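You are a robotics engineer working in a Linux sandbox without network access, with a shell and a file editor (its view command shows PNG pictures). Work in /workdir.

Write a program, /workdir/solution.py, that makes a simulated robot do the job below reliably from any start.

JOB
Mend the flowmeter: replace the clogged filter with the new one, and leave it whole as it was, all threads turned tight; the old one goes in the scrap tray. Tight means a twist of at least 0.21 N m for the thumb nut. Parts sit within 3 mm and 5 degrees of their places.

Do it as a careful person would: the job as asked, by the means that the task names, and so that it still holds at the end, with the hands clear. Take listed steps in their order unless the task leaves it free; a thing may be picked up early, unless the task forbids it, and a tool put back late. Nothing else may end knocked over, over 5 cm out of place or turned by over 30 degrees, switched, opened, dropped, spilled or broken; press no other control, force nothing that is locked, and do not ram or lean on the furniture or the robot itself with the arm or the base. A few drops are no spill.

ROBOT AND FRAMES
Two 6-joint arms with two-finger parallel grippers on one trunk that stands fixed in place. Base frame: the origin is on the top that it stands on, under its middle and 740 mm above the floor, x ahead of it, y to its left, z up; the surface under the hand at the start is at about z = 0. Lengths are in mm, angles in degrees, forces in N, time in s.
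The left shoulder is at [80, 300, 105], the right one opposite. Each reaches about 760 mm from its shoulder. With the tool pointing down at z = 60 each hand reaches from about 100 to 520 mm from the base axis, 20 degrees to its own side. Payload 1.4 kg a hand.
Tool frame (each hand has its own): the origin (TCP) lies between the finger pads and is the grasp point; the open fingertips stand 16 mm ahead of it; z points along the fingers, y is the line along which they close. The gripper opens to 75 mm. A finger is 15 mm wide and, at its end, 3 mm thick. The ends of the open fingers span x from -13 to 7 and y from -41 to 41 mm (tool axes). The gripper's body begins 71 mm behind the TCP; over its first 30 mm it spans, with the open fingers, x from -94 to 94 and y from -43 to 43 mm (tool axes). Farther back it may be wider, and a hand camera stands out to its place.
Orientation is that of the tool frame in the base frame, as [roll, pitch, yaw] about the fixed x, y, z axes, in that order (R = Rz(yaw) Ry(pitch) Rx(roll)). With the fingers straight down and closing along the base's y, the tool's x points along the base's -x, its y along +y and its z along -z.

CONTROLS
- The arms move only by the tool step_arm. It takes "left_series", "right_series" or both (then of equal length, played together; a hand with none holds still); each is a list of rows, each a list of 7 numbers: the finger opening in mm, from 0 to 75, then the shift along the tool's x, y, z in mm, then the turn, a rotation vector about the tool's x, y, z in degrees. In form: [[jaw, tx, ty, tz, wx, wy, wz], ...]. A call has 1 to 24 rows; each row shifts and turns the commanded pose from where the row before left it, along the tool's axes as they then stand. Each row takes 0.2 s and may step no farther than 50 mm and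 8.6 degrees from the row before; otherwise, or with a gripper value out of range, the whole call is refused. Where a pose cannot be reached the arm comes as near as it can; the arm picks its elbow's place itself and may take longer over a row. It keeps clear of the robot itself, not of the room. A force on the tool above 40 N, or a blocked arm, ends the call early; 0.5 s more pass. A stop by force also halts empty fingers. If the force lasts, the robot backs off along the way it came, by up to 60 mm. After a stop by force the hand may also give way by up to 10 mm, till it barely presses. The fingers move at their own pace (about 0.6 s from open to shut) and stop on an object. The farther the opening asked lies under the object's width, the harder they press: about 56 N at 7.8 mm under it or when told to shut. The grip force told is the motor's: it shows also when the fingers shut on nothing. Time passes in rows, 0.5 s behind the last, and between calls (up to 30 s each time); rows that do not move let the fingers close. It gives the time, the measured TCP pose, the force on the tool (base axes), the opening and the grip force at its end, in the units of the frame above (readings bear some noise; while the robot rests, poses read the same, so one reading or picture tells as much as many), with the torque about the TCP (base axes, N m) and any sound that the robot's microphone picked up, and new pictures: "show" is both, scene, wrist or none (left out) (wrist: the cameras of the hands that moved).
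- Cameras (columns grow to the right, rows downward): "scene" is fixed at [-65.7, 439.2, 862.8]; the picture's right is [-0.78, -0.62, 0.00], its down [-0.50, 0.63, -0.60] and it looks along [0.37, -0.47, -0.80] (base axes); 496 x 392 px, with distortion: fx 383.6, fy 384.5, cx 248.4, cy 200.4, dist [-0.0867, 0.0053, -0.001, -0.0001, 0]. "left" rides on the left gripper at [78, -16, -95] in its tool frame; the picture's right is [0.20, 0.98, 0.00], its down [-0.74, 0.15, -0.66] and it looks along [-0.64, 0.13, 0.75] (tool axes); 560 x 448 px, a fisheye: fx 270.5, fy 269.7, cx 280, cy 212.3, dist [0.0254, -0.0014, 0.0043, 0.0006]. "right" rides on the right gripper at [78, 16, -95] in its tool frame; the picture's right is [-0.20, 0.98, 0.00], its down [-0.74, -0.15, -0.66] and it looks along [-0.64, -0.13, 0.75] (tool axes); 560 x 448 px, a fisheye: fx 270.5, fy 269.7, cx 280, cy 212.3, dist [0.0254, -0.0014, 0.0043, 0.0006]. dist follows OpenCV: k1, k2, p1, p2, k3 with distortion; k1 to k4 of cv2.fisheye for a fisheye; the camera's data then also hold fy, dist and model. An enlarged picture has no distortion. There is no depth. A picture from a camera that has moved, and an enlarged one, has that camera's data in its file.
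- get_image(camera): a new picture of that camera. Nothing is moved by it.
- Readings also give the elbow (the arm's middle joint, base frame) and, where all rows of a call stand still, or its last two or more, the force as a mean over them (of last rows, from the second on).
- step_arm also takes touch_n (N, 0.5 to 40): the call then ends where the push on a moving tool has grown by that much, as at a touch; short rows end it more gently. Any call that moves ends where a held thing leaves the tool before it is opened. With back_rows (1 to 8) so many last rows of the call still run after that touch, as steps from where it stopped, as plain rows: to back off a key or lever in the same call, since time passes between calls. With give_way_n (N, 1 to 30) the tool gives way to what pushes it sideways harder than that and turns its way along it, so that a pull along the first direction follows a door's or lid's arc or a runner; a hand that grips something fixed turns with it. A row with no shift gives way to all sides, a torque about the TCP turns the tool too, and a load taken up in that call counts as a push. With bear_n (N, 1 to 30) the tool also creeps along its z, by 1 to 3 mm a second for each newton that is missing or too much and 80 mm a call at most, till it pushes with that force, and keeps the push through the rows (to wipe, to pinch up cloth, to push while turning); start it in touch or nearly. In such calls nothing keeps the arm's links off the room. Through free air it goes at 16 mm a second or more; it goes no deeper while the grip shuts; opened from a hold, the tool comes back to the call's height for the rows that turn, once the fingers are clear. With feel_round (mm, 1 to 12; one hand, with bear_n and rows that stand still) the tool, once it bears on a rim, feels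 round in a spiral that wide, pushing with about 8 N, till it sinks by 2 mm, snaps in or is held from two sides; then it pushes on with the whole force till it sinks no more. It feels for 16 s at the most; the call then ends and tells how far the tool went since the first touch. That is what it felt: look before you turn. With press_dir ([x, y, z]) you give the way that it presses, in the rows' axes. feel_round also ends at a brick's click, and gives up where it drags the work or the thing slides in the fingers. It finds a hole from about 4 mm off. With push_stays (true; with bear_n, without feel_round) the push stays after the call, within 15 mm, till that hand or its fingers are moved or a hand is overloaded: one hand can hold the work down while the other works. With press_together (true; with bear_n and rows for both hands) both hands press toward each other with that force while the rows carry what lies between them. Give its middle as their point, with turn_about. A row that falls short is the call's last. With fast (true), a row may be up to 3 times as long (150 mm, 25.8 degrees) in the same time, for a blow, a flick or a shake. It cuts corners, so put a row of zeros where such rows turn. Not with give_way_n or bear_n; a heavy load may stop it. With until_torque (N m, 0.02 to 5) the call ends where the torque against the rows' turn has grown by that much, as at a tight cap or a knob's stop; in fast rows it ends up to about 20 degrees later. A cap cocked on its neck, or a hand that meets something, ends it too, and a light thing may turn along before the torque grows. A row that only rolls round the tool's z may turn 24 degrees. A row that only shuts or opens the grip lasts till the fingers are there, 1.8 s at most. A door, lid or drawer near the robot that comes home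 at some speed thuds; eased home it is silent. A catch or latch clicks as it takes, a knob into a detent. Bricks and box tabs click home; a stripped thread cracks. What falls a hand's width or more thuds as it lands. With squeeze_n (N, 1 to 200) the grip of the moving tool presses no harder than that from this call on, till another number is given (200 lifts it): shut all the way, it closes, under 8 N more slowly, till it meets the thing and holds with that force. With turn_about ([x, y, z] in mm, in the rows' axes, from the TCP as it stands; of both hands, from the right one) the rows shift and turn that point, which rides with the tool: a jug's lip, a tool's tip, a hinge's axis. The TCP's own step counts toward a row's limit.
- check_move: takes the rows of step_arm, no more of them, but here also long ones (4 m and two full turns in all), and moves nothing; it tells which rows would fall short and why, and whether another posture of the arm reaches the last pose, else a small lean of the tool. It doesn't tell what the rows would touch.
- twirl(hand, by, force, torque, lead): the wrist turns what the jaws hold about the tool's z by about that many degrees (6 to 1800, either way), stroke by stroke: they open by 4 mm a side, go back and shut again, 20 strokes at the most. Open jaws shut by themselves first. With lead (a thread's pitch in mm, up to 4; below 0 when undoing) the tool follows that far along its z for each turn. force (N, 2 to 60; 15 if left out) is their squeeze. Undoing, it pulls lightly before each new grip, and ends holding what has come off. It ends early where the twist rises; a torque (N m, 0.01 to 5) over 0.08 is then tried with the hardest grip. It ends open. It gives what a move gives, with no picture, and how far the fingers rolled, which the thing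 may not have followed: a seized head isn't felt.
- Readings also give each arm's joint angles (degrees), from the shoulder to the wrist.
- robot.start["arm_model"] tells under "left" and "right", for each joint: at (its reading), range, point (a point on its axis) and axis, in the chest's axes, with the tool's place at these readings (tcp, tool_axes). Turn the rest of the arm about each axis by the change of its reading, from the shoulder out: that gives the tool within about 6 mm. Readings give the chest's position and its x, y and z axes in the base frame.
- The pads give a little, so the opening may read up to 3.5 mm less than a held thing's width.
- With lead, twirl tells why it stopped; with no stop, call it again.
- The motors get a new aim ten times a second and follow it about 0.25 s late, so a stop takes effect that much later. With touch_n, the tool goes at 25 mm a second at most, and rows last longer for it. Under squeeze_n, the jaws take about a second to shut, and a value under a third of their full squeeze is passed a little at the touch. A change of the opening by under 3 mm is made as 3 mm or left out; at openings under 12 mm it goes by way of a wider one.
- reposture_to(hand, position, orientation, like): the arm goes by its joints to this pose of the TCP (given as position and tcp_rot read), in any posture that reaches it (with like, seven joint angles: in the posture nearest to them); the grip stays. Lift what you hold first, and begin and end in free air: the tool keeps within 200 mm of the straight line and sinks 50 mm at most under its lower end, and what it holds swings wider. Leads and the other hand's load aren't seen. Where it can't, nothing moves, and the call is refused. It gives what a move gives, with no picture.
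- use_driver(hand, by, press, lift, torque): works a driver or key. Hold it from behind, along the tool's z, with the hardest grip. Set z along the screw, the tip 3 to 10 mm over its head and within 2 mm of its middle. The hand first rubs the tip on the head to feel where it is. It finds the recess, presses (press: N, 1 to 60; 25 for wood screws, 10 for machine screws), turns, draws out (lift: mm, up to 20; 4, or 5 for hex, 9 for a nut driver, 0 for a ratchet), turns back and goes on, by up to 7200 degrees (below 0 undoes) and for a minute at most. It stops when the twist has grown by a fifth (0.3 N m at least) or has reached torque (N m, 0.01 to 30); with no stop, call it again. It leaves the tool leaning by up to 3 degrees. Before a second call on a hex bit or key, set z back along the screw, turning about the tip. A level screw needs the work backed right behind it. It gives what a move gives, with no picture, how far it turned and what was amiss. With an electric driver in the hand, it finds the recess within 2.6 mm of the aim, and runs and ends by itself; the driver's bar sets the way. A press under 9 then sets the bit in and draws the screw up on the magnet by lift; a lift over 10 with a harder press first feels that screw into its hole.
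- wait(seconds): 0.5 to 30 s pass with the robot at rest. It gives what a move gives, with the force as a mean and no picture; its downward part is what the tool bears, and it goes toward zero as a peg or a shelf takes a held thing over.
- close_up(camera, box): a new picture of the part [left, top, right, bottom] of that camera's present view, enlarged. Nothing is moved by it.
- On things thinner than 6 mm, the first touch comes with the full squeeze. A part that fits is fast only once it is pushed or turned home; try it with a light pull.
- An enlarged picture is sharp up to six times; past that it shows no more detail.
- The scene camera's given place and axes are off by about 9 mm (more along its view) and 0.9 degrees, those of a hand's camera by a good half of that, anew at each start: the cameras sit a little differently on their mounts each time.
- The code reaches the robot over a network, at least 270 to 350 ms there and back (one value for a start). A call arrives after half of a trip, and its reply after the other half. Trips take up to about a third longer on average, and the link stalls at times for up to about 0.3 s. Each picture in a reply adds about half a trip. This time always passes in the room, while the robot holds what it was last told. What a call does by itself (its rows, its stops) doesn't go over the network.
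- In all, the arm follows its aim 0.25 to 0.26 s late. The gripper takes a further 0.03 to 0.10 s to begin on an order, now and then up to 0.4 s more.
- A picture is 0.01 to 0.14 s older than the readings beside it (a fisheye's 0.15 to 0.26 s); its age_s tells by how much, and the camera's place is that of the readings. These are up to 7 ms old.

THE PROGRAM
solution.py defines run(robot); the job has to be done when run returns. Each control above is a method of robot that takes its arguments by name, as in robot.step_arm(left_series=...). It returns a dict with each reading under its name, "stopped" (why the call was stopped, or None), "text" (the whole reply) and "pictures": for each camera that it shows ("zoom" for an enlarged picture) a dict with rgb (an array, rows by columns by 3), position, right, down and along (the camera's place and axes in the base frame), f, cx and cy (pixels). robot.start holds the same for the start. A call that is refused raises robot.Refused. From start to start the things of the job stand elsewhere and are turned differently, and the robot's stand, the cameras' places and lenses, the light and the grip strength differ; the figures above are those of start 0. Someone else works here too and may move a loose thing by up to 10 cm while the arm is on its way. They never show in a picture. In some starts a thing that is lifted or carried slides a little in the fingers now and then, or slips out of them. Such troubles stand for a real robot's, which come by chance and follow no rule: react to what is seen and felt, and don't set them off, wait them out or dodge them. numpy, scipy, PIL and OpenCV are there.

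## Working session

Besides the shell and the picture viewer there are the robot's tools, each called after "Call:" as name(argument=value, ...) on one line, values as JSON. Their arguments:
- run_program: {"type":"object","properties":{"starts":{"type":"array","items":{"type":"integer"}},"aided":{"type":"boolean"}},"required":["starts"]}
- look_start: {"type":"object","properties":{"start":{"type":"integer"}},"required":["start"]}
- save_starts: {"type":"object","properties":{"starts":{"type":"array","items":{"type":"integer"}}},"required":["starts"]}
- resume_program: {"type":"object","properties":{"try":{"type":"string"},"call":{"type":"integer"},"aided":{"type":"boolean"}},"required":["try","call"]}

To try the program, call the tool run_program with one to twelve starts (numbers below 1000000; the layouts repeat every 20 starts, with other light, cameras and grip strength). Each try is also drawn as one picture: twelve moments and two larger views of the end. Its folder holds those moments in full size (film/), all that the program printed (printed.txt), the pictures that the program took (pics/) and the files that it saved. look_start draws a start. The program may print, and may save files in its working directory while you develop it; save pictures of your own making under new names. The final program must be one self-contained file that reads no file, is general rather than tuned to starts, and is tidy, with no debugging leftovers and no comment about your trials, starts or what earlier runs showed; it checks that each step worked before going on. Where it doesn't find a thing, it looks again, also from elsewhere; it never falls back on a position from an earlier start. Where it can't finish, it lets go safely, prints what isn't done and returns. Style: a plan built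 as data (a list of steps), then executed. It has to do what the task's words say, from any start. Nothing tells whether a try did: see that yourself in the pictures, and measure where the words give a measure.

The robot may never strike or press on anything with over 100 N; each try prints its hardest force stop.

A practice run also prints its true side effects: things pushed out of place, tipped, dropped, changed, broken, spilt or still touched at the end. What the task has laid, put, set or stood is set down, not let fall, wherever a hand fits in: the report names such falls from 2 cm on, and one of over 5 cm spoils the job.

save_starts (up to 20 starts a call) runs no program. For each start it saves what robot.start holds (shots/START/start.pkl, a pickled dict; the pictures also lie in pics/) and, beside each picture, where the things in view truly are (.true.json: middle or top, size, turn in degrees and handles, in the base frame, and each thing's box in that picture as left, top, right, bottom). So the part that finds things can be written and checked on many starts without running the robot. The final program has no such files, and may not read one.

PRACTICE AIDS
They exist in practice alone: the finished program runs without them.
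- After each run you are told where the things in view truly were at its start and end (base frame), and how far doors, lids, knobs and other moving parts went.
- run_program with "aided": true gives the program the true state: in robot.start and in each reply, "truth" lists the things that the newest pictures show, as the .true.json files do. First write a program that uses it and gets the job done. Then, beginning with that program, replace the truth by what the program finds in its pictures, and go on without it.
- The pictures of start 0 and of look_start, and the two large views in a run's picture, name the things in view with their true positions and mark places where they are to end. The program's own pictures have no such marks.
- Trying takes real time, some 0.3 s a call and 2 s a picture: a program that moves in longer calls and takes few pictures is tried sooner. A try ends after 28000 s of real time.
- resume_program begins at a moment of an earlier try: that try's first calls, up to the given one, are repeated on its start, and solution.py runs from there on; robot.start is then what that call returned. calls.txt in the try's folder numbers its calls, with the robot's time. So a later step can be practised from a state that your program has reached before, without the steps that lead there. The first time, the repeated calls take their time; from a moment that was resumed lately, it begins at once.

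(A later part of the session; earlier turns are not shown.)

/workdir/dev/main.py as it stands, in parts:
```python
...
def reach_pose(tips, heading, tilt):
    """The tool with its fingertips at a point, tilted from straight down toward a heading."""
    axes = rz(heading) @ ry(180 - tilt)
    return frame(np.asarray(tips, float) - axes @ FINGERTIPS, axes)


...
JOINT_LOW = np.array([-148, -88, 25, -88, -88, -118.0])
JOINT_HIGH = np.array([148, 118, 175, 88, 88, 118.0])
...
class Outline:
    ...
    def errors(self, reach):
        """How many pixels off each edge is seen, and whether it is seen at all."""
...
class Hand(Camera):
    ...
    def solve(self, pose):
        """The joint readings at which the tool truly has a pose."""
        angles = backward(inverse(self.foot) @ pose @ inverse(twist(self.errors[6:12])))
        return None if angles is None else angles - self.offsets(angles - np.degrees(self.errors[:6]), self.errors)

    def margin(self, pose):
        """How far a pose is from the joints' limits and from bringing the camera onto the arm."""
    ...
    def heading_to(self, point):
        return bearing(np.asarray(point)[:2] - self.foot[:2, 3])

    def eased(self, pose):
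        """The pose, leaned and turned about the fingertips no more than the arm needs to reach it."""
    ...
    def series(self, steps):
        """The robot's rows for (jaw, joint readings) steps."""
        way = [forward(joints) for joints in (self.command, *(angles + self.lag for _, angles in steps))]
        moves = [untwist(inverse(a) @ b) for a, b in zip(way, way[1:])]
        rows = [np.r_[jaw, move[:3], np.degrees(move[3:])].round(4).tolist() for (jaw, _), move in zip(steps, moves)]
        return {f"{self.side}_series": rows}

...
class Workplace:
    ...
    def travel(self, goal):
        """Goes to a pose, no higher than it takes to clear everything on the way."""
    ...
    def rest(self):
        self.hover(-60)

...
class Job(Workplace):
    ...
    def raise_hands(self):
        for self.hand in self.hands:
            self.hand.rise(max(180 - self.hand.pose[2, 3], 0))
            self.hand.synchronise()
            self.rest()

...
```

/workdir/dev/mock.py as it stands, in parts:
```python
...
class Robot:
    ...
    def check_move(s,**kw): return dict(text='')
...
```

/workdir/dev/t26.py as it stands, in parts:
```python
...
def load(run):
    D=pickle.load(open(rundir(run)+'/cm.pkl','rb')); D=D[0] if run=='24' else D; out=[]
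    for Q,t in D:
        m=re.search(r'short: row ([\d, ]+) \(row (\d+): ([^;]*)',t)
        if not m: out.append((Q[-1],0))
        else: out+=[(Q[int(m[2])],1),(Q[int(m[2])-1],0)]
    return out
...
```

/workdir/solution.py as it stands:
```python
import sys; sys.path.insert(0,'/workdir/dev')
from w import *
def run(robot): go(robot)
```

```bash
cd /workdir; awk '/MARK \(11/{f=1} f' runs/025_start27/trace.txt | cut -c1-330 | head -60
```

```text
 955.2  == MARK (11, 'fit the new filter') call 458 rt 1082
 955.2  lies_at thumb nut 1
 955.2   sight thumb nut 1 right True #238 share 0.93 n 51 [34.6 58.  55.9] 63.4 err[-0.4 -1.  -0.2] yaw 266.0 tilt 0
 955.2  lies_at thumb nut 2
 955.2   sight thumb nut 2 right True #239 share 0.85 n 52 [-67.3  -1.3  55.8] 44.9 err[ 0.7 -1.3 -0.3] yaw 49.0 tilt 0
 955.2  lies_at thumb nut 3
 955.2   sight thumb nut 3 right True #240 share 0.85 n 74 [ 35.8 -60.6  56.3] 36.5 err[ 0.8 -0.6  0.2] yaw 244.0 tilt 0
 955.2  locate new filter
 955.2   use
 955.2   best right [0]
 967.5   travel right [-185.4  242.6   57.2] off [0.9 0.2 4.4] lag [-0.   0.4 -0.7  0.4 -0.  -0.1]
 967.5   sight new filter right True #241 share 0.95 n 237 [-191.5  244.4    3.3] 0.0 err[-4.5  1.4  2.9] yaw -73.0 tilt 0
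 967.5  take new filter
 967.5   use
 967.5   best right [25.  80.3 46.5]
 970.8   grip (60,) 59.9 0.0
 972.1   travel right [-191.5  244.4   47.5] off [ 0.8 -0.7  1.3] lag [ 0.1  0.3 -0.4  0.1  0.1 -0.1]
 972.1   sight new filter right True #242 share 0.93 n 238 [-192.2  244.1    3.7] 0.0 err[-5.2  1.1  3.3] yaw -73.0 tilt 0
 974.1   !! step_arm None ['right hand out of reach, approached as far as the arm can: row 2 (row 2: the arm would meet the other arm; short by 7.0 mm and 0.0 degrees)', "right joints allow a turn about the tool's z of: [120.0, 0.0]"]
 974.1   EXC move Failed('the right arm was stopped: out of reach')
 974.1   EXC slide Failed('the right arm was stopped: out of reach')
 974.1   EXC ease_down Failed('the right arm was stopped: out of reach')
 974.1   EXC take Failed('the right arm was stopped: out of reach')
 974.1  recover
 976.7   synchronise [ 0.3 -0.  -0.3 -0.   0.3 -0.1]
 977.9   grip (75,) 75.1 0.0
 977.9  lies_at thumb nut 1
 977.9   sight thumb nut 1 right False #243 share 0.00 n 0
 977.9   locate thumb nut 1
 977.9    use
 977.9    best right [-20]
 983.4    travel right [ 34.6  58.  101.7] off [-0.8  1.5  2.7] lag [-0.  -0.2 -0.1 -0.1  0.1  0.1]
 983.4    look_at_meter True #244 share 0.94 n 103 [ 0.6  0.4  0.3 -0.1  0.1 -0. ]
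 983.4    sight thumb nut 1 right True #245 share 0.87 n 150 [34.6 59.4 56.5] 63.4 err[-0.4  0.4  0.4] yaw 266.0 tilt 0
 983.4  lies_at thumb nut 2
 983.4   look_at_meter True #246 share 0.94 n 102 [ 0.1  0.1  0.  -0.  -0.  -0. ]
 983.4   sight thumb nut 2 right False #247 share 0.00 n 0
 983.4   locate thumb nut 2
 983.4    use
 983.4    best right [-20]
 988.5    travel right [-67.3  -1.3 101.6] off [3.4 0.7 0.4] lag [ 0.1 -0.3  0.1 -0.  -0.1 -0. ]
 988.5    look_at_meter True #248 share 0.91 n 156 [-1.  -0.8 -0.   0.1  0.   0.1]
 988.5    sight thumb nut 2 right True #249 share 0.91 n 158 [-68.8  -0.7  56.5] 44.9 err[-0.8 -0.7  0.4] yaw 49.0 tilt 0
 988.5  lies_at thumb nut 3
 988.5   look_at_meter True #250 share 0.94 n 166 [-0.2 -0.1  0.1  0.   0.   0.1]
 988.5   sight thumb nut 3 right True #251 share 0.91 n 125 [ 34.7 -59.3  56.5] 36.5 err[-0.3  0.7  0.4] yaw 244.0 tilt 0
 988.5  locate new filter
 988.5   use
 988.5   allows no
 988.5   allows no
 988.5   allows no
 988.5   best right [20]
 996.4   travel right [-192.2  244.1   60.9] off [0.3 0.4 6.5] lag [ 0.1 -0.   0.3 -0.2 -0.3 -0.2]
 996.4   sight new filter right True #252 share 0.91 n 215 [-195.1  241.8    0.5] 0.0 err[-8.1 -1.2  0.1] yaw -73.0 tilt 0
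 996.4  take new filter
 996.4   use
 996.4   best right [25.  80.9 47. ]
 999.9   grip (60,) 59.9 0.1
1002.5   travel right [-195.1  241.8   44.7] off [-0.4  0.3  1.8] lag [ 0.1  0.2 -0.   0.1 -0.1 -0.1]
1002.5   sight new filter right True #253 share 0.94 n 239 [-192.6  241.5    0.6] 0.0 err[-5.6 -1.5  0.2] yaw -73.0 tilt 0
```

```bash
cd /workdir; awk '/MARK \(11/{f=1} f' runs/025_start35/trace.txt | cut -c1-330 | head -50
```

```text
 757.5  == MARK (11, 'fit the new filter') call 388 rt 878
 757.5  lies_at thumb nut 1
 757.5   sight thumb nut 1 left False #108 share 0.00 n 0
 757.5   locate thumb nut 1
 757.5    use
 757.5    best left [60]
 765.1    travel left [ 34.9  58.4 102. ] off [-0.4 -1.   1.4] lag [-0.1  0.2 -0.6  0.3  0.1 -0.2]
 765.1    look_at_meter True #109 share 1.00 n 125 [ 0.1 -0.   0.   0.   0.   0. ]
 765.1    sight thumb nut 1 left True #110 share 0.85 n 142 [35.  58.7 56.1] 24.2 err[-0.   0.7 -0. ] yaw 233.0 tilt 0
 765.1  lies_at thumb nut 2
 765.1   look_at_meter True #111 share 1.00 n 125 [ 0. -0. -0.  0.  0.  0.]
 765.1   sight thumb nut 2 left True #112 share 0.75 n 33 [-67.5  -1.5  55.8] 46.7 err[-0.5 -0.5 -0.3] yaw -47.0 tilt 0
 765.1  lies_at thumb nut 3
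 765.1   look_at_meter True #113 share 1.00 n 125 [ 0. -0. -0.  0.  0.  0.]
 765.1   sight thumb nut 3 left False #114 share 0.94 n 15
 765.1   locate thumb nut 3
 765.1    use
 765.1    best left [60]
 771.9    travel left [ 35.6 -58.3 101.7] off [ 1.2 -1.2  1.6] lag [-0.1  0.1 -0.4  0.2  0.2 -0. ]
 771.9    look_at_meter True #115 share 0.97 n 174 [-0.7  0.8  0.3  0.  -0.  -0. ]
 771.9    sight thumb nut 3 left True #116 share 0.84 n 141 [ 35.3 -58.6  55.8] 32.4 err[ 0.3 -0.6 -0.3] yaw 90.0 tilt 0
 771.9  locate new filter
 771.9   use
 779.0    travel left [-131.8  302.3  170.6] off [1.9 1.  0.5] lag [ 0.1 -0.2 -0.   0.1  0.2 -0.1]
 780.0    grip (75,) 75.0 0.0
 781.3    travel right [-120.1 -700.8  175. ] off [-0.1  0.9  1.1] lag [-0.1  0.2 -0.3  0.3  0.1 -0. ]
 781.3    calibrate_mount True #119 share 0.83 n 143
 790.8    travel right [-29.9 -63.3 175. ] off [ 1.8 -1.8  1.1] lag [ 0.   0.5 -0.7  0.5  0.1  0. ]
 790.8    look_at_meter True #121 share 0.89 n 139 [14.4 -2.6  6.   1.8  3.4  2.7]
 795.5    travel right [ 33.3 -49.9 165. ] off [0.6 0.5 1.6] lag [ 0.1  0.   0.4 -0.   0.2  0.1]
 795.5    look_at_meter True #122 share 0.93 n 163 [-2.4  1.3  0.5 -0.1 -0.3 -0.1]
 803.2    travel right [-59.8  -4.9 165. ] off [ 0.8 -1.  -7.2] lag [ 0.1 -0.2  0.1  0.  -0.   0.2]
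 803.2    look_at_meter True #123 share 0.95 n 160 [-0.7  1.1  0.3 -0.1 -0.1  0. ]
 807.6    travel right [-12.9 -27.1 150. ] off [-2.8 -0.2 -4. ] lag [ 0.  -0.2 -0.3  0.1  0.1  0. ]
 807.6    look_at_meter True #124 share 1.00 n 170 [ 0.8  0.7  0.2 -0.1  0.  -0.1]
 807.6   best right [20]
 811.6   travel right [-166.4    1.4   57.2] off [ 1.1 -0.3 -3.4] lag [ 0.  -0.2 -0.6  0.3 -0.1 -0.1]
 811.6   sight new filter right True #125 share 0.91 n 232 [-172.    -3.6    3.1] 0.0 err[-5.  -3.6  2.7] yaw 236.0 tilt 0
 811.6  take new filter
 811.6   use
 811.6   best right [30.  83.3 65.5]
 815.0   grip (60,) 60.0 0.0
 817.1   travel right [-172.    -3.6   47.3] off [-0.1  2.   1.7] lag [ 0.  -0.4 -0.1 -0.   0.1  0.1]
 817.1   sight new filter right True #126 share 0.90 n 225 [-172.3   -3.8    3.2] 0.0 err[-5.3 -3.8  2.8] yaw 236.0 tilt 0
 818.9   !! step_arm None ["right hand out of reach, approached as far as the arm can: row 1 (row 1: the arm would meet the robot's body; short by 7.0 mm and 0.0 degrees)", "right joints allow a turn about the tool's z of: [120.0, 0.0]"]
 818.9   EXC move Failed('the right arm was stopped: out of reach')
 818.9   EXC slide Failed('the right arm was stopped: out of reach')
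 818.9   EXC ease_down Failed('the right arm was stopped: out of reach')
 818.9   EXC take Failed('the right arm was stopped: out of reach')
 818.9  recover
```

```bash
cd /workdir; ls runs/025_start27 | head -40; grep -n "check_move" runs/025_start27/calls.txt | head -20 | cut -c1-300; sed -n 455,475p runs/025_start27/calls.txt | cut -c1-250; cat runs/024*/printed.txt | head -60 | cut -c1-400
```

```text
calls.txt
film
film.png
fits.pkl
pics
printed.txt
solution.py
state_0.pkl
state_134.pkl
state_196.pkl
state_22.pkl
state_26.pkl
state_29.pkl
state_291.pkl
state_337.pkl
state_373.pkl
state_458.pkl
state_6.pkl
state_9.pkl
trace.txt
309:309 692.6 s check_move
462:462 958.7 s check_move
467:467 969.7 s check_move
487:487 991.8 s check_move
488:488 992.2 s check_move
489:489 992.5 s check_move
490:490 992.9 s check_move
493:493 998.7 s check_move
513:513 1022.0 s check_move
514:514 1022.4 s check_move
515:515 1022.7 s check_move
516:516 1023.1 s check_move
517:517 1023.4 s check_move
518:518 1023.8 s check_move
521:521 1029.4 s check_move
541:541 1052.7 s check_move
542:542 1053.1 s check_move
543:543 1053.4 s check_move
544:544 1053.8 s check_move
545:545 1054.1 s check_move
455 951.7 s step_arm
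456 952.1 s close_up
457 955.2 s step_arm
458 955.5 s close_up
459 956.4 s close_up
460 957.0 s close_up
461 957.7 s close_up
462 958.7 s check_move
463 960.3 s step_arm
464 966.0 s step_arm
465 967.5 s step_arm
466 967.9 s close_up
467 969.7 s check_move
468 970.8 s step_arm
469 972.1 s step_arm
470 972.4 s close_up
471 974.1 s step_arm
472 975.6 s step_arm
473 976.7 s reposture_to
474 977.9 s step_arm
475 978.3 s close_up
```

View /workdir/runs/025_start35/film.png

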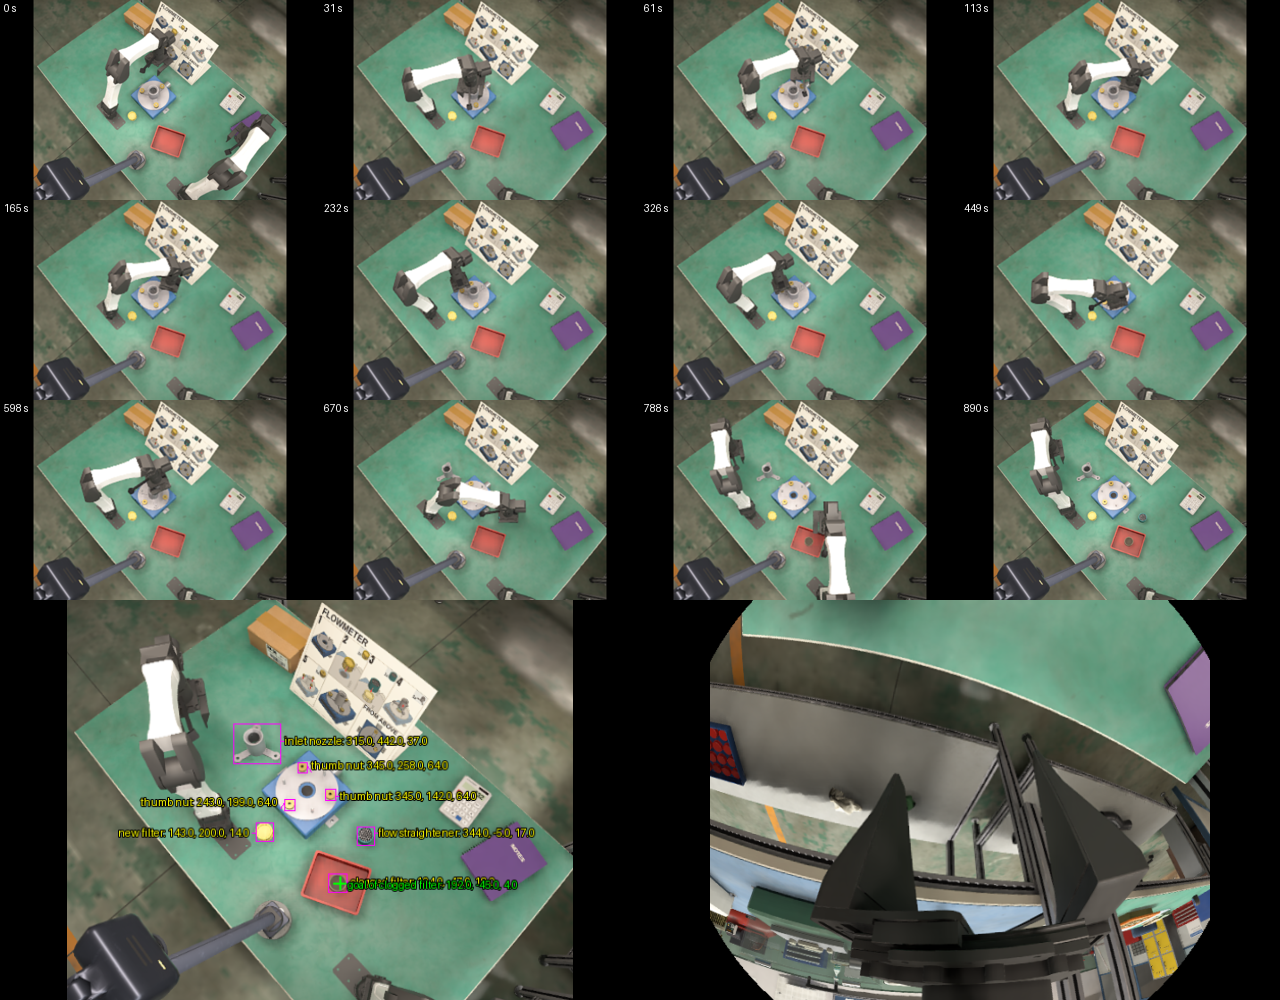

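```bash
cd /workdir; ls runs/024*; cat runs/024*/solution.py; cat runs/024*/trace.txt | head -40 | cut -c1-400; ls dev
```

```text
calls.txt
cm.pkl
film
film.png
pics
printed.txt
solution.py
trace.txt
import sys; sys.path.insert(0,'/workdir/dev')
from w import *
def run(robot):
    job=Job(robot); job.raise_hands(); h=job.hand=job.hands[1]; h.errors[:]=0
    job.travel(h.eased(reach_pose([330,-30,170],45,25)))
    rng=np.random.default_rng(0); out=[]
    while len(out)<700:
        tips=np.r_[rng.uniform(40,230),rng.uniform(-150,380),rng.choice([12,60,110])]
        if length(tips[:2])<90 or length(tips[:2]-[60,300])<70: continue
        P=reach_pose(tips,h.heading_to(tips)+rng.uniform(-120,120),rng.uniform(-15,50))
        if h.margin(P)<1: continue
        Q=np.linspace(h.command,h.solve(P),25); W=[forward(x) for x in Q]
        rows=[np.r_[60,m[:3],np.degrees(m[3:])].round(4).tolist() for m in (untwist(inverse(a)@b) for a,b in zip(W,W[1:]))]
        r=robot.check_move(right_series=rows); out.append((Q,r['text']))
    pickle.dump((out,job.hands[0].angles),open('cm.pkl','wb'))
   0.0  synchronise [-0.  -0.6  0.2 -0.1 -0.   0.1]
   0.0  travel left [175.  499.2 175. ] off [ 0.4 -1.1  0.4] lag [ 0.1 -0.3 -0.1  0.2  0.   0.1]
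   0.0  synchronise [-0.1 -0.4 -0.3  0.3 -0.1 -0.1]
   0.0  travel right [ 175.  -499.2  175. ] off [ 1.  -0.   2.1] lag [-0.2 -0.2 -0.2  0.4 -0.  -0. ]
   0.0  travel right [330. -30. 170.] off [-0.8 -3.4  2. ] lag [ 0.   0.2 -0.4  0.2  0.1 -0. ]
__pycache__
build.py
cal.pkl
dbg.py
dims.py
dims2.py
hand.py
kin.py
lm.py
main.py
mock.py
models.py
mont.py
sol_go.py
sum.py
survey.py
t1.py
t10.py
t11.py
t12.py
t13.py
t14.py
t15.py
t16.py
t17.py
t2.py
t20.py
t21.py
t22.py
t23.py
t24.py
t25.py
t26.py
t3.py
t4.py
t5.py
t6.py
t7.py
t8.py
t9.py
tc8.pkl
v.py
vis.py
w.py
x.py
```

```bash
cd /workdir; python3 - <<'E'
import pickle,collections,re
out,la=pickle.load(open('runs/'+[d for d in __import__('os').listdir('runs') if d.startswith('024')][0]+'/cm.pkl','rb'))
for q,t in out[:14]: print(repr(t[:700])); print()
E
cat dev/t26.py | head -60
```

```text
'every row is in reach'

'every row is in reach'

'every row is in reach'

'every row is in reach'

'every row is in reach'

"right hand would fall short: row 21, 22, 23, 24 (row 21: the arm would meet the robot's body; short by 10.0 mm and 1.0 degrees; no clear posture reaches the last pose from here; it does with the tool turned by [-13.0, -4.0, -6.0] degrees about the base axes)"

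'every row is in reach'

'every row is in reach'

"right hand would fall short: row 22, 23, 24 (row 22: the arm would meet the robot's body; short by 15.0 mm and 0.0 degrees; no clear posture reaches the last pose from here; it does with the tool turned by [14.0, -2.0, 5.0] degrees about the base axes)"

'every row is in reach'

'every row is in reach'

'every row is in reach'

'every row is in reach'

'every row is in reach'

from v import *
import re
from scipy.optimize import differential_evolution as de
def load(run):
    D=pickle.load(open(rundir(run)+'/cm.pkl','rb')); D=D[0] if run=='24' else D; out=[]
    for Q,t in D:
        m=re.search(r'short: row ([\d, ]+) \(row (\d+): ([^;]*)',t)
        if not m: out.append((Q[-1],0))
        else: out+=[(Q[int(m[2])],1),(Q[int(m[2])-1],0)]
    return out
def parts(T):
    return dict(tips=apply(T,[[0,0,16],[0,-30,10],[0,30,10]]),fing=apply(T,[[-25,-40,-40],[-25,40,-40],[-25,0,-40]]),body=apply(T,box((-94,-44,6),(-43,0,43),[-85])),axis=apply(T,[[-44,0,z] for z in(-70,-110,-166,-200)]),cam=apply(T,[HAND_CAMERA]))
for run,foot,target in (('22',FOOT['left'],FOOT['left']),('24',FOOT['right'],FOOT['left'])):
    S=load(run); y=np.array([b for q,b in S]); P=[parts(frame(foot)@forward(q)) for q,b in S]
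    keep=np.array([min(length(v[:,:2]).min() for v in p.values())>60 for p in P]); y=y[keep]; P=[p for p,k in zip(P,keep) if k]
    A={k:np.array([p[k] for p in P]) for k in P[0]}; K=list(A)
    def gap(x):
        return np.array([np.hypot(length(A[k][...,:2]-target[:2]-[x[6],0]),np.maximum(A[k][...,2]-x[5],0)).min(1)-x[i] for i,k in enumerate(K)])
    def cost(x): g=gap(x).min(0); return np.where(y,3/(1+np.exp(-np.clip(g,-50,50)/2)),1/(1+np.exp(np.clip(g,-50,50)/2))).sum()
    r=de(cost,[(20,170)]*5+[(0,400),(-30,30)],seed=1,maxiter=150,tol=1e-3); g=gap(r.x)
    print(run,dict(zip(K+['H','dx'],r.x.round())),'missed',np.sort(g.min(0)[(y==1)&(g.min(0)>0)]).round(),'false',((y==0)&(g.min(0)<0)).sum(),'of',(y==0).sum(),'by',np.bincount(g.argmin(0)[y==1]))
```

```bash
cd /workdir; cat > solution.py <<'E'
import sys; sys.path.insert(0,'/workdir/dev')
from w import *
def run(robot):
    job=Job(robot); job.raise_hands(); out=[]
    for h in job.hands:
        job.hand=h; h.errors[:]=0
        job.travel(h.eased(reach_pose([330,150,190] if h.side=='left' else [300,50,190],h.heading_to([330,100]),25)))
        for at in ([143,200],[173,243],[150,255]):
          for tilt in range(-50,51,10):
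            for sw in range(-120,121,15):
                P=[reach_pose([*at,z],h.heading_to(at)+sw,tilt) for z in (60,50,42,34,26,18,12,6)]
                A=[h.solve(p) for p in P]
                if any(a is None for a in A): continue
                if min(min((a-JOINT_LOW).min(),(JOINT_HIGH-a).min()) for a in A)<0: continue
                Q=list(np.linspace(h.command-h.lag,A[0],18)[1:])+A[1:]
                r=robot.check_move(**h.series([(60,q) for q in Q])); out.append((h.side,at,tilt,sw,[h.margin(p) for p in P],np.array(A),r['text']))
        job.rest()
    pickle.dump(out,open('cm.pkl','wb'))
E
```

```text
(no output)
```

Call:
run_program(starts=[35], aided=true)

```text
start 35: the program ran to its end; ended at 256 s after 592 calls; force stops 0; side effects: none; picture: runs/026_start35/film.png
truly, at the start (base frame, mm): new filter middle [143.0, 200.0, 14.0], turned 146.0 degrees; flow straightener middle [310.0, 200.0, 91.0], turned -90.0 degrees; inlet nozzle middle [327.0, 200.0, 93.0], turned -90.0 degrees; thumb nut middle [378.0, 200.0, 70.0], turned -90.0 degrees; thumb nut middle [276.0, 259.0, 70.0], turned -90.0 degrees; thumb nut middle [276.0, 141.0, 70.0], turned -90.0 degrees; scrap top [192.0, -45.0, 4.0], turned -63.0 degrees; leaflet middle [626.0, 315.0, 133.0], turned -88.0 degrees; notebook middle [590.0, -330.0, 7.0], turned -104.0 degrees; calculator middle [640.0, -140.0, 10.0], turned -84.0 degrees; scrap tray middle [192.0, -45.0, 20.0], turned -63.0 degrees; carton middle [630.0, 670.0, 40.0], turned -85.0 degrees
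truly, at the end (base frame, mm): new filter middle [143.0, 200.0, 14.0], turned 146.0 degrees; flow straightener middle [310.0, 200.0, 91.0], turned -90.0 degrees; inlet nozzle middle [327.0, 200.0, 93.0], turned -90.0 degrees; thumb nut middle [378.0, 200.0, 70.0], turned -90.0 degrees; thumb nut middle [276.0, 259.0, 70.0], turned -90.0 degrees; thumb nut middle [276.0, 141.0, 70.0], turned -90.0 degrees; scrap top [192.0, -45.0, 4.0], turned -63.0 degrees
```

```bash
cd /workdir; python3 - <<'E'
import pickle,re,numpy as np
D=pickle.load(open('runs/026_start35/cm.pkl','rb'))
for side in ('left','right'):
  for at in ([143,200],[173,243],[150,255]):
    print(side,at); print('tilt',*['%9d'%s for s in range(-120,121,15)],sep='')
    for tilt in range(-50,51,10):
        row=''
        for sw in range(-120,121,15):
            e=[d for d in D if d[:4]==(side,at,tilt,sw)]
            if not e: row+=' '*9; continue
            t=e[0][6]; m=re.search(r'short: row ([\d, ]+) \(row (\d+): ([^;]*)',t)
            rows=[int(x) for x in m[1].split(',')] if m else []
            ch='.' if not m else 'o' if 'other' in m[3] else 'b' if 'body' in m[3] else 'i' if 'itself' in m[3] else 'j'
            row+=('|' if min(e[0][4])>1.5 else ' ')+''.join(ch if r in rows else '.' for r in range(17,25))
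        if row.strip(): print('%4d'%tilt,row)
import collections
print(collections.Counter(m[1] for d in D if (m:=re.search(r'\(row \d+: ([^;]*)',d[6]))))
E
```

```text
left [143, 200]
tilt     -120     -105      -90      -75      -60      -45      -30      -15        0       15       30       45       60       75       90      105      120
 -50 |bbbbbbbb|bbbbbbbb|bbbbbbbb|bbbbbbbb|........ ........                                              ........|........|........|........|........|b.......
 -40 |bbbbbbbb|.bbbbbbb|bbbbbbbb|.bbbbbbb|....bb.b|........|........|........|........|........|........|........|........|........|........|........|bbbbbb.b
 -30 |bbbbbbbb|.bbbbbbb|.bbbbbbb|.bbbbbbb|...bbb.b|........|........|........|........|........|........|........|........|........|........|.bbbbb.b|bbbbbbbb
 -20 |bbbbbbbb|..bbbbbb|..bbbbbb|..bbbbbb|...bbb.b|........|........|........ ........|........|........|........|........|........|........|.bbbbbbb|bbbbbbbb
 -10 |bbbbbbbb|..bbbbbb|..bbbbbb|..bbbbbb|...bbbbb .....bbb ....bbbb ....bbbb .....bbb ........ ........ ........|........|........|........|..bbbbbb|bbbbbbbb
   0 |bbbbbbbb|..bbbbbb|...bbbbb|..bbbbbb|....bbbb ....bbbb ..bbbbbb .bbbbbbb .bbbbbbb .......b ........ ........|........|........|...bbb.b|..bbbbbb|bbbbbbbb
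  10 |.bbbbbbb|...bbbbb|...bbbbb|..bbbbbb|....bbbb ...bbbbb bbbbbbbb bbbbbbbb bbbbbbbb ...bbbbb ........ ........|.....b..|..bbbbbb|...bbbbb|...bbbbb|.bbbbbbb
  20          |....bbbb|....bbbb|.bbbbbbb|.bbbbbbb ...bbbbb bbbbbbbb bbbbbbbb bbbbbbbb .bbbbbbb ........ ........|.bbbbbbb|.bbbbbbb|...bbb.b|...bbbbb         
  30                   |.....b.b|.bbbbbbb|bbbbbbbb .bbbbbbb bbbbbbbb bbbbbbbb bbbbbbbb bbbbbbbb ........ ..bbbbbb|.bbbbbbb|.bbbbbbb|...bbbbb                  
  40                             .bbbbbbb|bbbbbbbb bbbbbbbb bbbbbbbb bbbbbbbb bbbbbbbb bbbbbbbb .bbbbbbb bbbbbbbb|bbbbbbbb .bbbbbbb                           
  50                                               bbbbbbbb bbbbbbbb bbbbbbbb          bbbbbbbb bbbbbbbb bbbbbbbb                                             
left [173, 243]
tilt     -120     -105      -90      -75      -60      -45      -30      -15        0       15       30       45       60       75       90      105      120
 -50 |bbbbbbbb|bbbbbb.b|.bbbbb..|........|........ ........                                              ........|........|........|........|.bbbb...|bbbbbbbb
 -40 |bbbbbbbb|bbbbbbbb|.bbbbbbb|........|........|........|........|........|........|........|........|........|........|........|........|.bbbbbbb|bbbbbbbb
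 -30 |bbbbbbbb|.bbbbb.b|...bbbbb|........|........|........|........|........|........|........|........|........|........|........|........|.bbbbbbb|bbbbbbbb
 -20 |bbbbbbbb|.bbbbbbb|....bbbb|........|........|........|........ ........ ........ ........|........|........|........|........|........|.bbbbbbb|bbbbbbbb
 -10 |bbbbbbbb|.bbbbbbb|...bbb.b|........|........ ........ ....bbbb ...bbbbb ....bbbb ........ ........ ........|........|........|...bbbbb|.bbbbbbb|bbbbbbbb
   0 |bbbbbbbb|.bbbbbbb|...bbbbb|...bbbbb|........ ........ .bbbbbbb .bbbbbbb .bbbbbbb ......bb ........ ........|........|...bbbbb|..bbbbbb|..bbbbbb|bbbbbbbb
  10 |bbbbbbbb|..bbbbbb|..bbbbbb|.bbbbbbb|..bbbbbb ......bb bbbbbbbb bbbbbbbb bbbbbbbb ..bbbbbb ........ ........|...bbbbb|.bbbbbbb|..bbbbbb|..bbbbbb|bbbbbbbb
  20          |...bbbbb|..bbbbbb|.bbbbbbb|.bbbbbbb ...bbbbb bbbbbbbb bbbbbbbb bbbbbbbb .bbbbbbb ........ ...bbbbb|.bbbbbbb|.bbbbbbb|..bbbbbb|...bbbbb         
  30                   |...bbbbb|bbbbbbbb|bbbbbbbb .bbbbbbb bbbbbbbb bbbbbbbb bbbbbbbb bbbbbbbb ........ .bbbbbbb|bbbbbbbb|.bbbbbbb|...bbbbb                  
  40                             bbbbbbbb|bbbbbbbb bbbbbbbb bbbbbbbb bbbbbbbb bbbbbbbb bbbbbbbb bbbbbbbb bbbbbbbb|bbbbbbbb bbbbbbbb                           
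  50                                               bbbbbbbb bbbbbbbb bbbbbbbb          bbbbbbbb bbbbbbbb bbbbbbbb                                             
left [150, 255]
tilt     -120     -105      -90      -75      -60      -45      -30      -15        0       15       30       45       60       75       90      105      120
 -50  bbbbbb..|bbbbbb.b|bbbbbb.b|bbbbbbbb|...bbbbb|........ ........ ........          ........ ........|........|........|........|b.......|b....... bbbbbbbb
 -40 |bbbbbbbb|bbbbbbbb|bbbbbbbb|.bbbbbbb|...bbbbb|........ ........ ........ ........ ........ ........|........|........|........|b.......|b.......|b.......
 -30 |bbbbbb.b|bbbbbb.b|bbbbbb.b|.bbbbbbb|....bbbb ......bb ........ ........ ........ ........ ........ ........|........|........|bbbbb...|bbbbbbbb|bbbbbbbb
 -20 |bbbbbbbb|bbbbbbbb|bbbbbbbb|bbbbbb.b ....bbbb ...bbbbb ...bbbbb ...bbbbb ....bbbb ........ ........ ........ ........|bbbbbb.b|bbbbbbbb|bbbbbbbb|bbbbbbbb
 -10 |bbbbbbbb|bbbbbbbb|bbbbbbbb|bbbbbbbb .bbbbb.b ..bbbbbb .bbbbbbb bbbbbbbb .bbbbbbb ....bbbb ........ ........ bbbbbb..|bbbbbbbb|bbbbbbbb|bbbbbbbb|bbbbbbbb
   0 |bbbbbbbb|bbbbbbbb|bbbbbbbb|bbbbbbbb bbbbbbbb .bbbbbbb bbbbbbbb bbbbbbbb bbbbbbbb ..bbbbbb ........ ........ bbbbbbbb|bbbbbbbb|bbbbbbbb|bbbbbbbb|bbbbbbbb
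  10 |bbbbbbbb|bbbbbbbb|bbbbbbbb|bbbbbbbb bbbbbbbb bbbbbbbb bbbbbbbb bbbbbbbb bbbbbbbb .bbbbbbb ......bb bbbbbbbb bbbbbbbb|bbbbbbbb|bbbbbbbb|bbbbbbbb|bbbbbbbb
  20           bbbbbbbb|bbbbbbbb|bbbbbbbb bbbbbbbb bbbbbbbb bbbbbbbb bbbbbbbb bbbbbbbb bbbbbbbb .bbbbbbb bbbbbbbb bbbbbbbb|bbbbbbbb|bbbbbbbb bbbbbbbb         
  30                            |bbbbbbbb bbbbbbbb bbbbbbbb bbbbbbbb bbbbbbbb bbbbbbbb bbbbbbbb bbbbbbbb bbbbbbbb bbbbbbbb|bbbbbbbb                           
  40                                               bbbbbbbb bbbbbbbb bbbbbbbb          bbbbbbbb bbbbbbbb bbbbbbbb                                             
right [143, 200]
tilt     -120     -105      -90      -75      -60      -45      -30      -15        0       15       30       45       60       75       90      105      120
 -50 |........|........                                                                                                                     |oooooooo|bbbbbbbb
 -40 |........|........                                                                                                                     |oooooooo|bbbbbbbb
 -30 |........|........                                                                                                                     |oooooo.o|.bbbbbbb
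 -20 |........|........                                                                                                                     |oooooo.o|..bbbbbb
 -10 |........                                                                                                                                       |...bbbbb
  20                                     |.......b|....bbbb|...bbbbb|...bbb.b|...bbbbb|...bbbbb|.....bbb|........|........                                    
  30                                     |.oo.o...|...bbbbb|..bbbbbb|..bbbb.b|...bbbbb|....bbbb|........|........|........                                    
  40                            |o.o.....|...bbbbb|...bbbbb|..bbbbbb|..bbbb.b|...bbb.b|.......b|........|........|........|........                           
  50                            |.o......|...bbbbb|..bbbbbb|..bbbbbb|..bbbb.b|....bb.b|........|........|........|........|........                           
right [173, 243]
tilt     -120     -105      -90      -75      -60      -45      -30      -15        0       15       30       45       60       75       90      105      120
 -50 |........                                                                                                                                       |oooooooo
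 -40 |........                                                                                                                                       |oooooooo
 -30 |........                                                                                                                                       |oooooooo
  30                                                       |.......o|........|.....ooo|......oo|........                                                      
  40                                              |o.ooo...|.......b|......bb|........|........|........|........                                             
  50                                     |ooooo...|..bbbbbb|.....bbb|.....bbb|........|........|........|........|........                                    
right [150, 255]
tilt     -120     -105      -90      -75      -60      -45      -30      -15        0       15       30       45       60       75       90      105      120
 -50 |........                                                                                                                                       |oooooooo
 -40 |........                                                                                                                                       |oooooooo
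 -30 |........                                                                                                                                       |oooooooo
  30                                                       |oooooooo|oooooooo|oooooooo|oooooooo|.ooooooo                                                      
  40                                              |o......o|oooooooo|oooooo.o|.ooooooo|...ooo.o|.......b|........                                             
  50                                     |o.......|ooo..ooo|oooooooo|oooooo.o|...bbbbb|...bbbbb|........|........|........                                    
Counter({"the arm would meet the robot's body": 358, 'the arm would meet the other arm': 32})
```

```bash
cd /workdir; awk '/MARK \(15/{f=1} f' runs/025_start26/trace.txt | cut -c1-250 | grep -v "move tz" | head -120
```

```text
1057.5  == MARK (15, 'screw thumb nut 2 on tight') call 560 rt 1197
1057.5  locate thumb nut 2
1057.5   use
1057.5   best left [100]
1063.9   travel left [-69.   -1.3 101.4] off [-0.2 -5.   7. ] lag [ 1.   1.2 -2.   0.8  0.1  1.1]
1063.9   look_at_meter True #169 share 0.81 n 236 [ 0.3 -0.8 -0.7  0.1  0.1  0.1]
1063.9   sight thumb nut 2 left True #170 share 0.92 n 157 [-69.2  -0.5  55.9] 46.5 err[-0.2  0.5 -0.2] yaw 7.0 tilt 0
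1063.9  locate thumb nut 2
1063.9   use
1063.9   best left [100]
1068.2   travel left [-69.2  -0.5 101.7] off [ 1.4 -0.6  1.5] lag [ 1.2  0.6 -1.1  0.2  0.2  1.5]
1068.2   look_at_meter True #171 share 0.81 n 247 [ 0.1  0.4  0.4 -0.1  0.   0.1]
1068.2   sight thumb nut 2 left True #172 share 0.93 n 157 [-69.   -1.2  56.5] 46.5 err[-0.  -0.2  0.4] yaw 7.0 tilt 0
1068.2  take thumb nut 2
1068.2   use
1068.2   best left [ 15.   -1.6 -48. ]
1072.2   grip (40,) 40.0 0.0
1077.8   travel left [-69.   -1.2  89.3] off [ 1.1 -0.4  2.5] lag [ 1.1  0.5 -1.1  0.5  0.4  1.4]
1077.8   look_at_meter True #173 share 0.88 n 248 [-0.2 -0.1 -0.1 -0.  -0.   0. ]
1077.8   sight thumb nut 2 left True #174 share 0.90 n 158 [-68.6  -1.1  56.5] 46.5 err[ 0.4 -0.1  0.4] yaw 7.0 tilt 0
1082.8   ease_down [-68.6  -1.1  63. ] off [ 0.5 -0.5  1. ]
1084.2   grip (0, 45) 26.5 39.9
1085.7   slide [-68.6  -1.1  74. ] off [-1.1  0.6 -6. ] F [-0.2, 0.5, -1.1]
1086.9   slide [-68.6  -1.1  76. ] off [-1.1  1.9 -6. ] F [-1.6, 1.8, -2.7]
1086.9  put
1086.9   check_hold True #175 share 0.91 n 117 [-70.7   0.9  63.5] lean 0.1 yaw 46.6 hold [ 3.9 -0.1 22. ] err[ 0.3  0.8 -0.6] yaw 8.0 tilt 0
1089.4   EXC move Lost('the thumb nut 2 slipped from the fingers')
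1089.4   EXC travel Lost('the thumb nut 2 slipped from the fingers')
1089.4   EXC put Lost('the thumb nut 2 slipped from the fingers')
1089.4  recover
1090.8   !! step_arm stopped in row 1 (left hand): the held thing left the tool; the commanded pose is now the measured one ["left joints allow a turn about the tool's z of: [170.0, -70.0]", 'stopped in row 1 (left hand): the held thing left the tool
1090.8   EXC move Failed('the left arm was stopped: stopped in row 1 (left hand): the held thing left the tool; the commanded pose is now the measured one')
1090.8   EXC recover Failed('the left arm was stopped: stopped in row 1 (left hand): the held thing left the tool; the commanded pose is now the measured one')
1090.8  recover
1092.1   grip (12.0,) 12.0 0.2
1094.6   synchronise [-0.1  0.2 -0.2  0.2 -0.1 -0.1]
1096.0   grip (75,) 75.0 0.0
1096.0  locate thumb nut 2
1096.0   use
1096.0   best left [40]
1098.3   travel left [-71.4   0.2 101.8] off [ 0.  -1.5  2.7] lag [ 0.2  0.2  0.1 -0.   0.1  0.1]
1098.3   look_at_meter True #176 share 0.83 n 214 [ 0.6  0.3  0.5  0.   0.  -0. ]
1098.3   sight thumb nut 2 left False #177 share 0.06 n 10
1098.3   spot thumb nut 2
1098.3    sight thumb nut 2 left False #178 share 0.43 n 20
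1098.3    sight thumb nut 2 left True #179 share 0.60 n 33 [252.2 421.9   4.5] 46.5 err[184.2 421.9 -57.6] yaw -73.0 tilt 0
1098.3   use
1098.3   best left [40]
1110.9   travel left [252.2 421.9  45.8] off [22.1  7.3 33.4] lag [0.1 0.6 1.  2.5 0.2 0.2]
1110.9   sight thumb nut 2 left False #180 share 0.20 n 24
1110.9   spot thumb nut 2
1110.9    sight thumb nut 2 left False #181 share 0.33 n 35
1110.9    sight thumb nut 2 left False #182 share 0.33 n 30
1110.9    sight thumb nut 2 left False #183 share 0.23 n 25
1110.9   use
1110.9   best left [-20]
1117.9   travel left [252.2 421.9  45.8] off [13.9  0.1 35.8] lag [ 0.1  1.8  1.4  3.8 -0.6  0.7]
1117.9   sight thumb nut 2 left False #184 share 0.35 n 45
1117.9   spot thumb nut 2
1117.9    sight thumb nut 2 left False #185 share 0.09 n 5
1117.9    sight thumb nut 2 left False #186 share 0.40 n 32
1117.9    sight thumb nut 2 left False #187 share 0.16 n 12
1127.3   !! step_arm None ['left hand out of reach, approached as far as the arm can: row 18 (row 18: joint 4 at its end (1 is at the shoulder); short by 11.0 mm and 2.0 degrees)', "left joints allow a turn about the tool's z of: [100.0, -80.0]"]
1127.3   EXC move Failed('the left arm was stopped: out of reach')
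1127.3   EXC travel Failed('the left arm was stopped: out of reach')
1127.3   EXC locate Failed('the left arm was stopped: out of reach')
1127.3  recover
1130.0   synchronise [-0.  -0.1 -0.  -0.1 -0.1  0.1]
1131.0   grip (75,) 75.0 0.1
1131.0  locate thumb nut 2
1131.0   use
1131.0   best left [20]
1136.1   travel left [252.2 421.9  45.8] off [13.4  5.1 35.7] lag [-0.1  0.9  0.8  1.  -0.2  0.1]
1136.1   sight thumb nut 2 left False #188 share 0.27 n 34
1136.1   spot thumb nut 2
1136.1    sight thumb nut 2 left False #189 share 0.18 n 16
1136.1    sight thumb nut 2 left False #190 share 0.17 n 13
1136.1    sight thumb nut 2 left False #191 share 0.27 n 22
1136.1   use
1136.1   best left [-40]
1143.3   travel left [252.2 421.9  45.8] off [18.4 -1.8 36.8] lag [ 0.   2.2  0.9  3.2 -1.6  0.8]
1143.3   sight thumb nut 2 left False #192 share 0.44 n 58
1143.3   spot thumb nut 2
1143.3    sight thumb nut 2 left False #193 share 0.43 n 33
1143.3   EXC best OutOfReach('neither hand can get there')
1151.7   travel left [-171.2  391.8  169.8] off [-11.9  -6.6  -9.6] lag [ 0.1  0.4  0.7  1.7 -1.2  0.5]
1151.7   spot thumb nut 2
1151.7    sight thumb nut 2 scene True #194 share 1.00 n 54 [-49.6 -32.6  55.2] 46.5 err[-1.6 -2.6 -0.9] yaw 233.0 tilt 180
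1151.7   use
1151.7   best left [100]
1159.9   travel left [-49.6 -32.6 101.8] off [-5.   8.8  0.6] lag [ 0.1  0.5  0.6  0.7 -0.8  0.3]
1159.9   look_at_meter True #195 share 0.84 n 222 [-0.6  0.  -0.6  0.  -0.  -0. ]
1159.9   sight thumb nut 2 left True #196 share 0.81 n 89 [-48.5 -29.5  50.3] 46.5 err[-0.5  0.5 -5.8] yaw 233.0 tilt 180
1159.9  locate thumb nut 2
1159.9   use
1159.9   best left [80]
1166.0   travel left [-48.5 -29.5  96.1] off [-0.2  2.4 -3.7] lag [-0.1  0.   0.4 -0.2 -0.1  0.1]
1166.0   look_at_meter True #197 share 0.81 n 169 [ 0.3  0.6  0.2 -0.  -0.  -0. ]
1166.0   sight thumb nut 2 left True #198 share 0.85 n 148 [-48.3 -29.9  52.1] 46.5 err[-0.3  0.1 -4. ] yaw 233.0 tilt 180
1166.0  take thumb nut 2
1166.0   EXC best OutOfReach('neither hand can get there')
1166.0   EXC take OutOfReach('neither hand can get there')
1177.2  travel left [-171.1  391.9  170.1] off [0.6 1.3 1.1] lag [ 0.  -0.6  0.6 -0.2 -0.1 -0.1]
1177.2  free_spot [-180.  -70.    0.]
1177.2  take thumb nut 2
1177.2   use
1182.1    travel left [-171.1  391.9  170.1] off [-0.6 -0.9 -0.2] lag [ 0.  -0.4  0.4 -0.1 -0.1 -0.1]
1183.1    grip (75,) 75.0 0.1
1184.4    travel right [-191.  -605.8  175. ] off [-0.3  0.7  1.1] lag [ 0.3  0.1  0.  -0.1  0.1  0.1]
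1184.4    calibrate_mount True #201 share 0.73 n 124
1192.7    travel right [-42. -56. 175.] off [0.8 0.9 3.5] lag [ 0.3 -0.2  0.8 -0.5  0.1  0.1]
1192.7    look_at_meter True #203 share 0.78 n 169 [-11.9  19.1   3.1   1.   -3.2   1.1]
1197.5    travel right [ 21.7 -56.  165. ] off [-2.3  2.4  0.7] lag [ 0.1 -0.5  1.4 -0.9  0.1 -0.2]
1197.5    look_at_meter True #204 share 0.90 n 252 [-1.9  1.   0.5 -0.  -0.7 -0.4]
1205.2    travel right [-59.3   8.8 165. ] off [ 0.9 -1.5 -3.5] lag [ 0.2 -0.5  1.1 -0.7 -0.   0. ]
1205.2    look_at_meter True #205 share 0.89 n 195 [-0.8  0.9  0.4  0.  -0.2 -0. ]
1209.6    travel right [-18.6 -23.6 150. ] off [-1.9  1.1 -1.8] lag [ 0.1 -0.4  0.9 -0.6  0.1 -0.1]
1209.6    look_at_meter True #206 share 0.80 n 205 [ 1.   0.8  0.2  0.1  0.  -0. ]
1209.6   best right [  0.  165.4  69.2]
1213.2   grip (40,) 40.0 0.0
```

```bash
cd /workdir; grep -B14 -A16 -m1 "EXC move Lost" runs/025_start23/trace.txt | cut -c1-220; echo; grep -B12 -A18 -m1 "EXC move Lost" runs/025_start24/trace.txt | cut -c1-220
```

```text
 876.1  take thumb nut 1
 876.1   use
 876.1   best left [  5.   14.4 -22.7]
 880.5   grip (40,) 39.7 0.0
 885.8   travel left [34.2 59.5 89.1] off [-2.3  0.3  2.5] lag [-0.1  0.2 -0.4  0.4 -0.1  0.1]
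 885.8   look_at_meter True #160 share 0.88 n 145 [ 0.3  0.6 -0.4 -0.1 -0.   0. ]
 885.8   sight thumb nut 1 left True #161 share 0.88 n 157 [34.5 58.6 56.4] 36.9 err[ 0.5 -0.4  0.3] yaw 125.0 tilt 0
 890.6   ease_down [34.5 58.6 62.9] off [ 0.2 -0.2  1.1]
 892.0   grip (0, 45) 25.2 40.4
 893.4   slide [34.5 58.6 73.9] off [-0.   0.8 -6.5] F [-0.5, 0.4, -0.5]
 894.4   slide [34.5 58.6 75.9] off [ 0.9  1.6 -5.8] F [1.6, -0.6, -1.2]
 894.4  put
 894.4   check_hold True #162 share 0.92 n 110 [34.9 60.  63.6] lean 0.6 yaw 37.1 hold [ 2.5 -0.2 22.4] err[0.9 0.9 0.5] yaw 126.0 tilt 0
 897.9   !! step_arm stopped in row 1 (left hand): the held thing left the tool; the commanded pose is now the measured one ["left joints allow a turn about the tool's z of: [150.0, -90.0]", 'stopped in row 1 (left hand)
 897.9   EXC move Lost('the thumb nut 1 slipped from the fingers')
 897.9   EXC travel Lost('the thumb nut 1 slipped from the fingers')
 897.9   EXC put Lost('the thumb nut 1 slipped from the fingers')
 897.9  recover
 900.2   synchronise [ 0.1  0.3 -0.3  0.2  0.1 -0. ]
 901.7   grip (75,) 75.1 0.0
 901.7  locate thumb nut 1
 901.7   use
 901.7   best left [40]
 903.7   travel left [ 34.5  59.4 101.8] off [-0.8 -0.9  1.6] lag [ 0.2  0.5 -0.3  0.2  0.1 -0. ]
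 903.7   look_at_meter True #163 share 0.97 n 149 [ 0.4 -0.3  0.3 -0.1  0.1  0.1]
 903.7   sight thumb nut 1 left False #164 share 0.07 n 13
 903.7   spot thumb nut 1
 903.7    sight thumb nut 1 left False #165 share 0.14 n 2
 903.7    sight thumb nut 1 left True #166 share 0.84 n 31 [ 57.2 212.4   0.4] 37.1 err[-0.8  0.4  0.3] yaw -17.0 tilt 0
 903.7   use
 903.7   best left [60]

 535.5   grip (40,) 39.8 0.0
 539.6   travel left [-34.7 -59.2 102.5] off [-0.2 -0.5  5. ] lag [ 0.4  0.7 -1.   0.5  0.2 -0. ]
 539.6   look_at_meter True #55 share 0.90 n 214 [-0.1 -0.8 -0.2 -0.  -0.   0. ]
 539.6   sight thumb nut 3 left True #56 share 0.91 n 166 [-33.7 -59.2  69.6] 0.0 err[ 0.3 -0.2 -0.5] yaw 125.0 tilt 0
 548.3   ease_down [-33.7 -59.2  76.1] off [-0.3  0.5 -1.8]
 549.8   grip (0, 45) 25.5 41.3
 551.5   slide [-33.7 -59.2  87.1] off [ 0.8 -0.7  3.3] F [-0.9, 1.2, -1.5]
 552.9   slide [-33.7 -59.2  95.4] off [0.5 0.1 3.2] F [-3.3, 4.0, -2.5]
 554.2   slide [-33.7 -59.2 103.8] off [0.1 0.  0.2] F [-1.0, 0.8, -1.5]
 554.2  put
 554.2   check_hold True #57 share 0.95 n 105 [-33.6 -59.2  97.8] lean 1.5 yaw 0.0 hold [ 2.1 -0.2 22.3] err[-0.6 -0.4 -0.3] yaw 133.0 tilt 2
 559.1   !! step_arm stopped in row 7 (left hand): the held thing left the tool; the commanded pose is now the measured one ["left joints allow a turn about the tool's z of: [110.0, -130.0]", 'stopped in row 7 (left hand
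 559.1   EXC move Lost('the thumb nut 3 slipped from the fingers')
 559.1   EXC travel Lost('the thumb nut 3 slipped from the fingers')
 559.1   EXC put Lost('the thumb nut 3 slipped from the fingers')
 559.1  recover
 561.8   synchronise [ 0.  -0.5 -0.4  0.3  0.   0. ]
 563.3   grip (75,) 74.8 0.1
 563.3  locate thumb nut 3
 563.3   use
 563.3   best left [20]
 567.4   travel left [ 31.1 -58.  101.8] off [-0.2 -1.   1.6] lag [ 0.1 -0.4 -0.1 -0.   0.  -0. ]
 567.4   look_at_meter True #58 share 0.84 n 166 [ 0.6 -0.6  0.3 -0.  -0.  -0. ]
 567.4   sight thumb nut 3 left False #59 share 0.06 n 10
 567.4   spot thumb nut 3
 567.4    sight thumb nut 3 left True #60 share 0.94 n 83 [145.3 -87.5   1.2] 31.6 err[0.3 1.5 1.1] yaw -82.0 tilt 0
 567.4   use
 567.4   best left [40]
 575.6   travel left [145.3 -87.5  45.8] off [-1.1  1.   3.2] lag [ 0.1  0.2  0.1 -0.2 -0.  -0.1]
 575.6   sight thumb nut 3 left True #61 share 0.85 n 150 [145.7 -88.5   0.8] 31.6 err[0.7 0.5 0.7] yaw -82.0 tilt 0
 575.6  lies_at thumb nut 3
```

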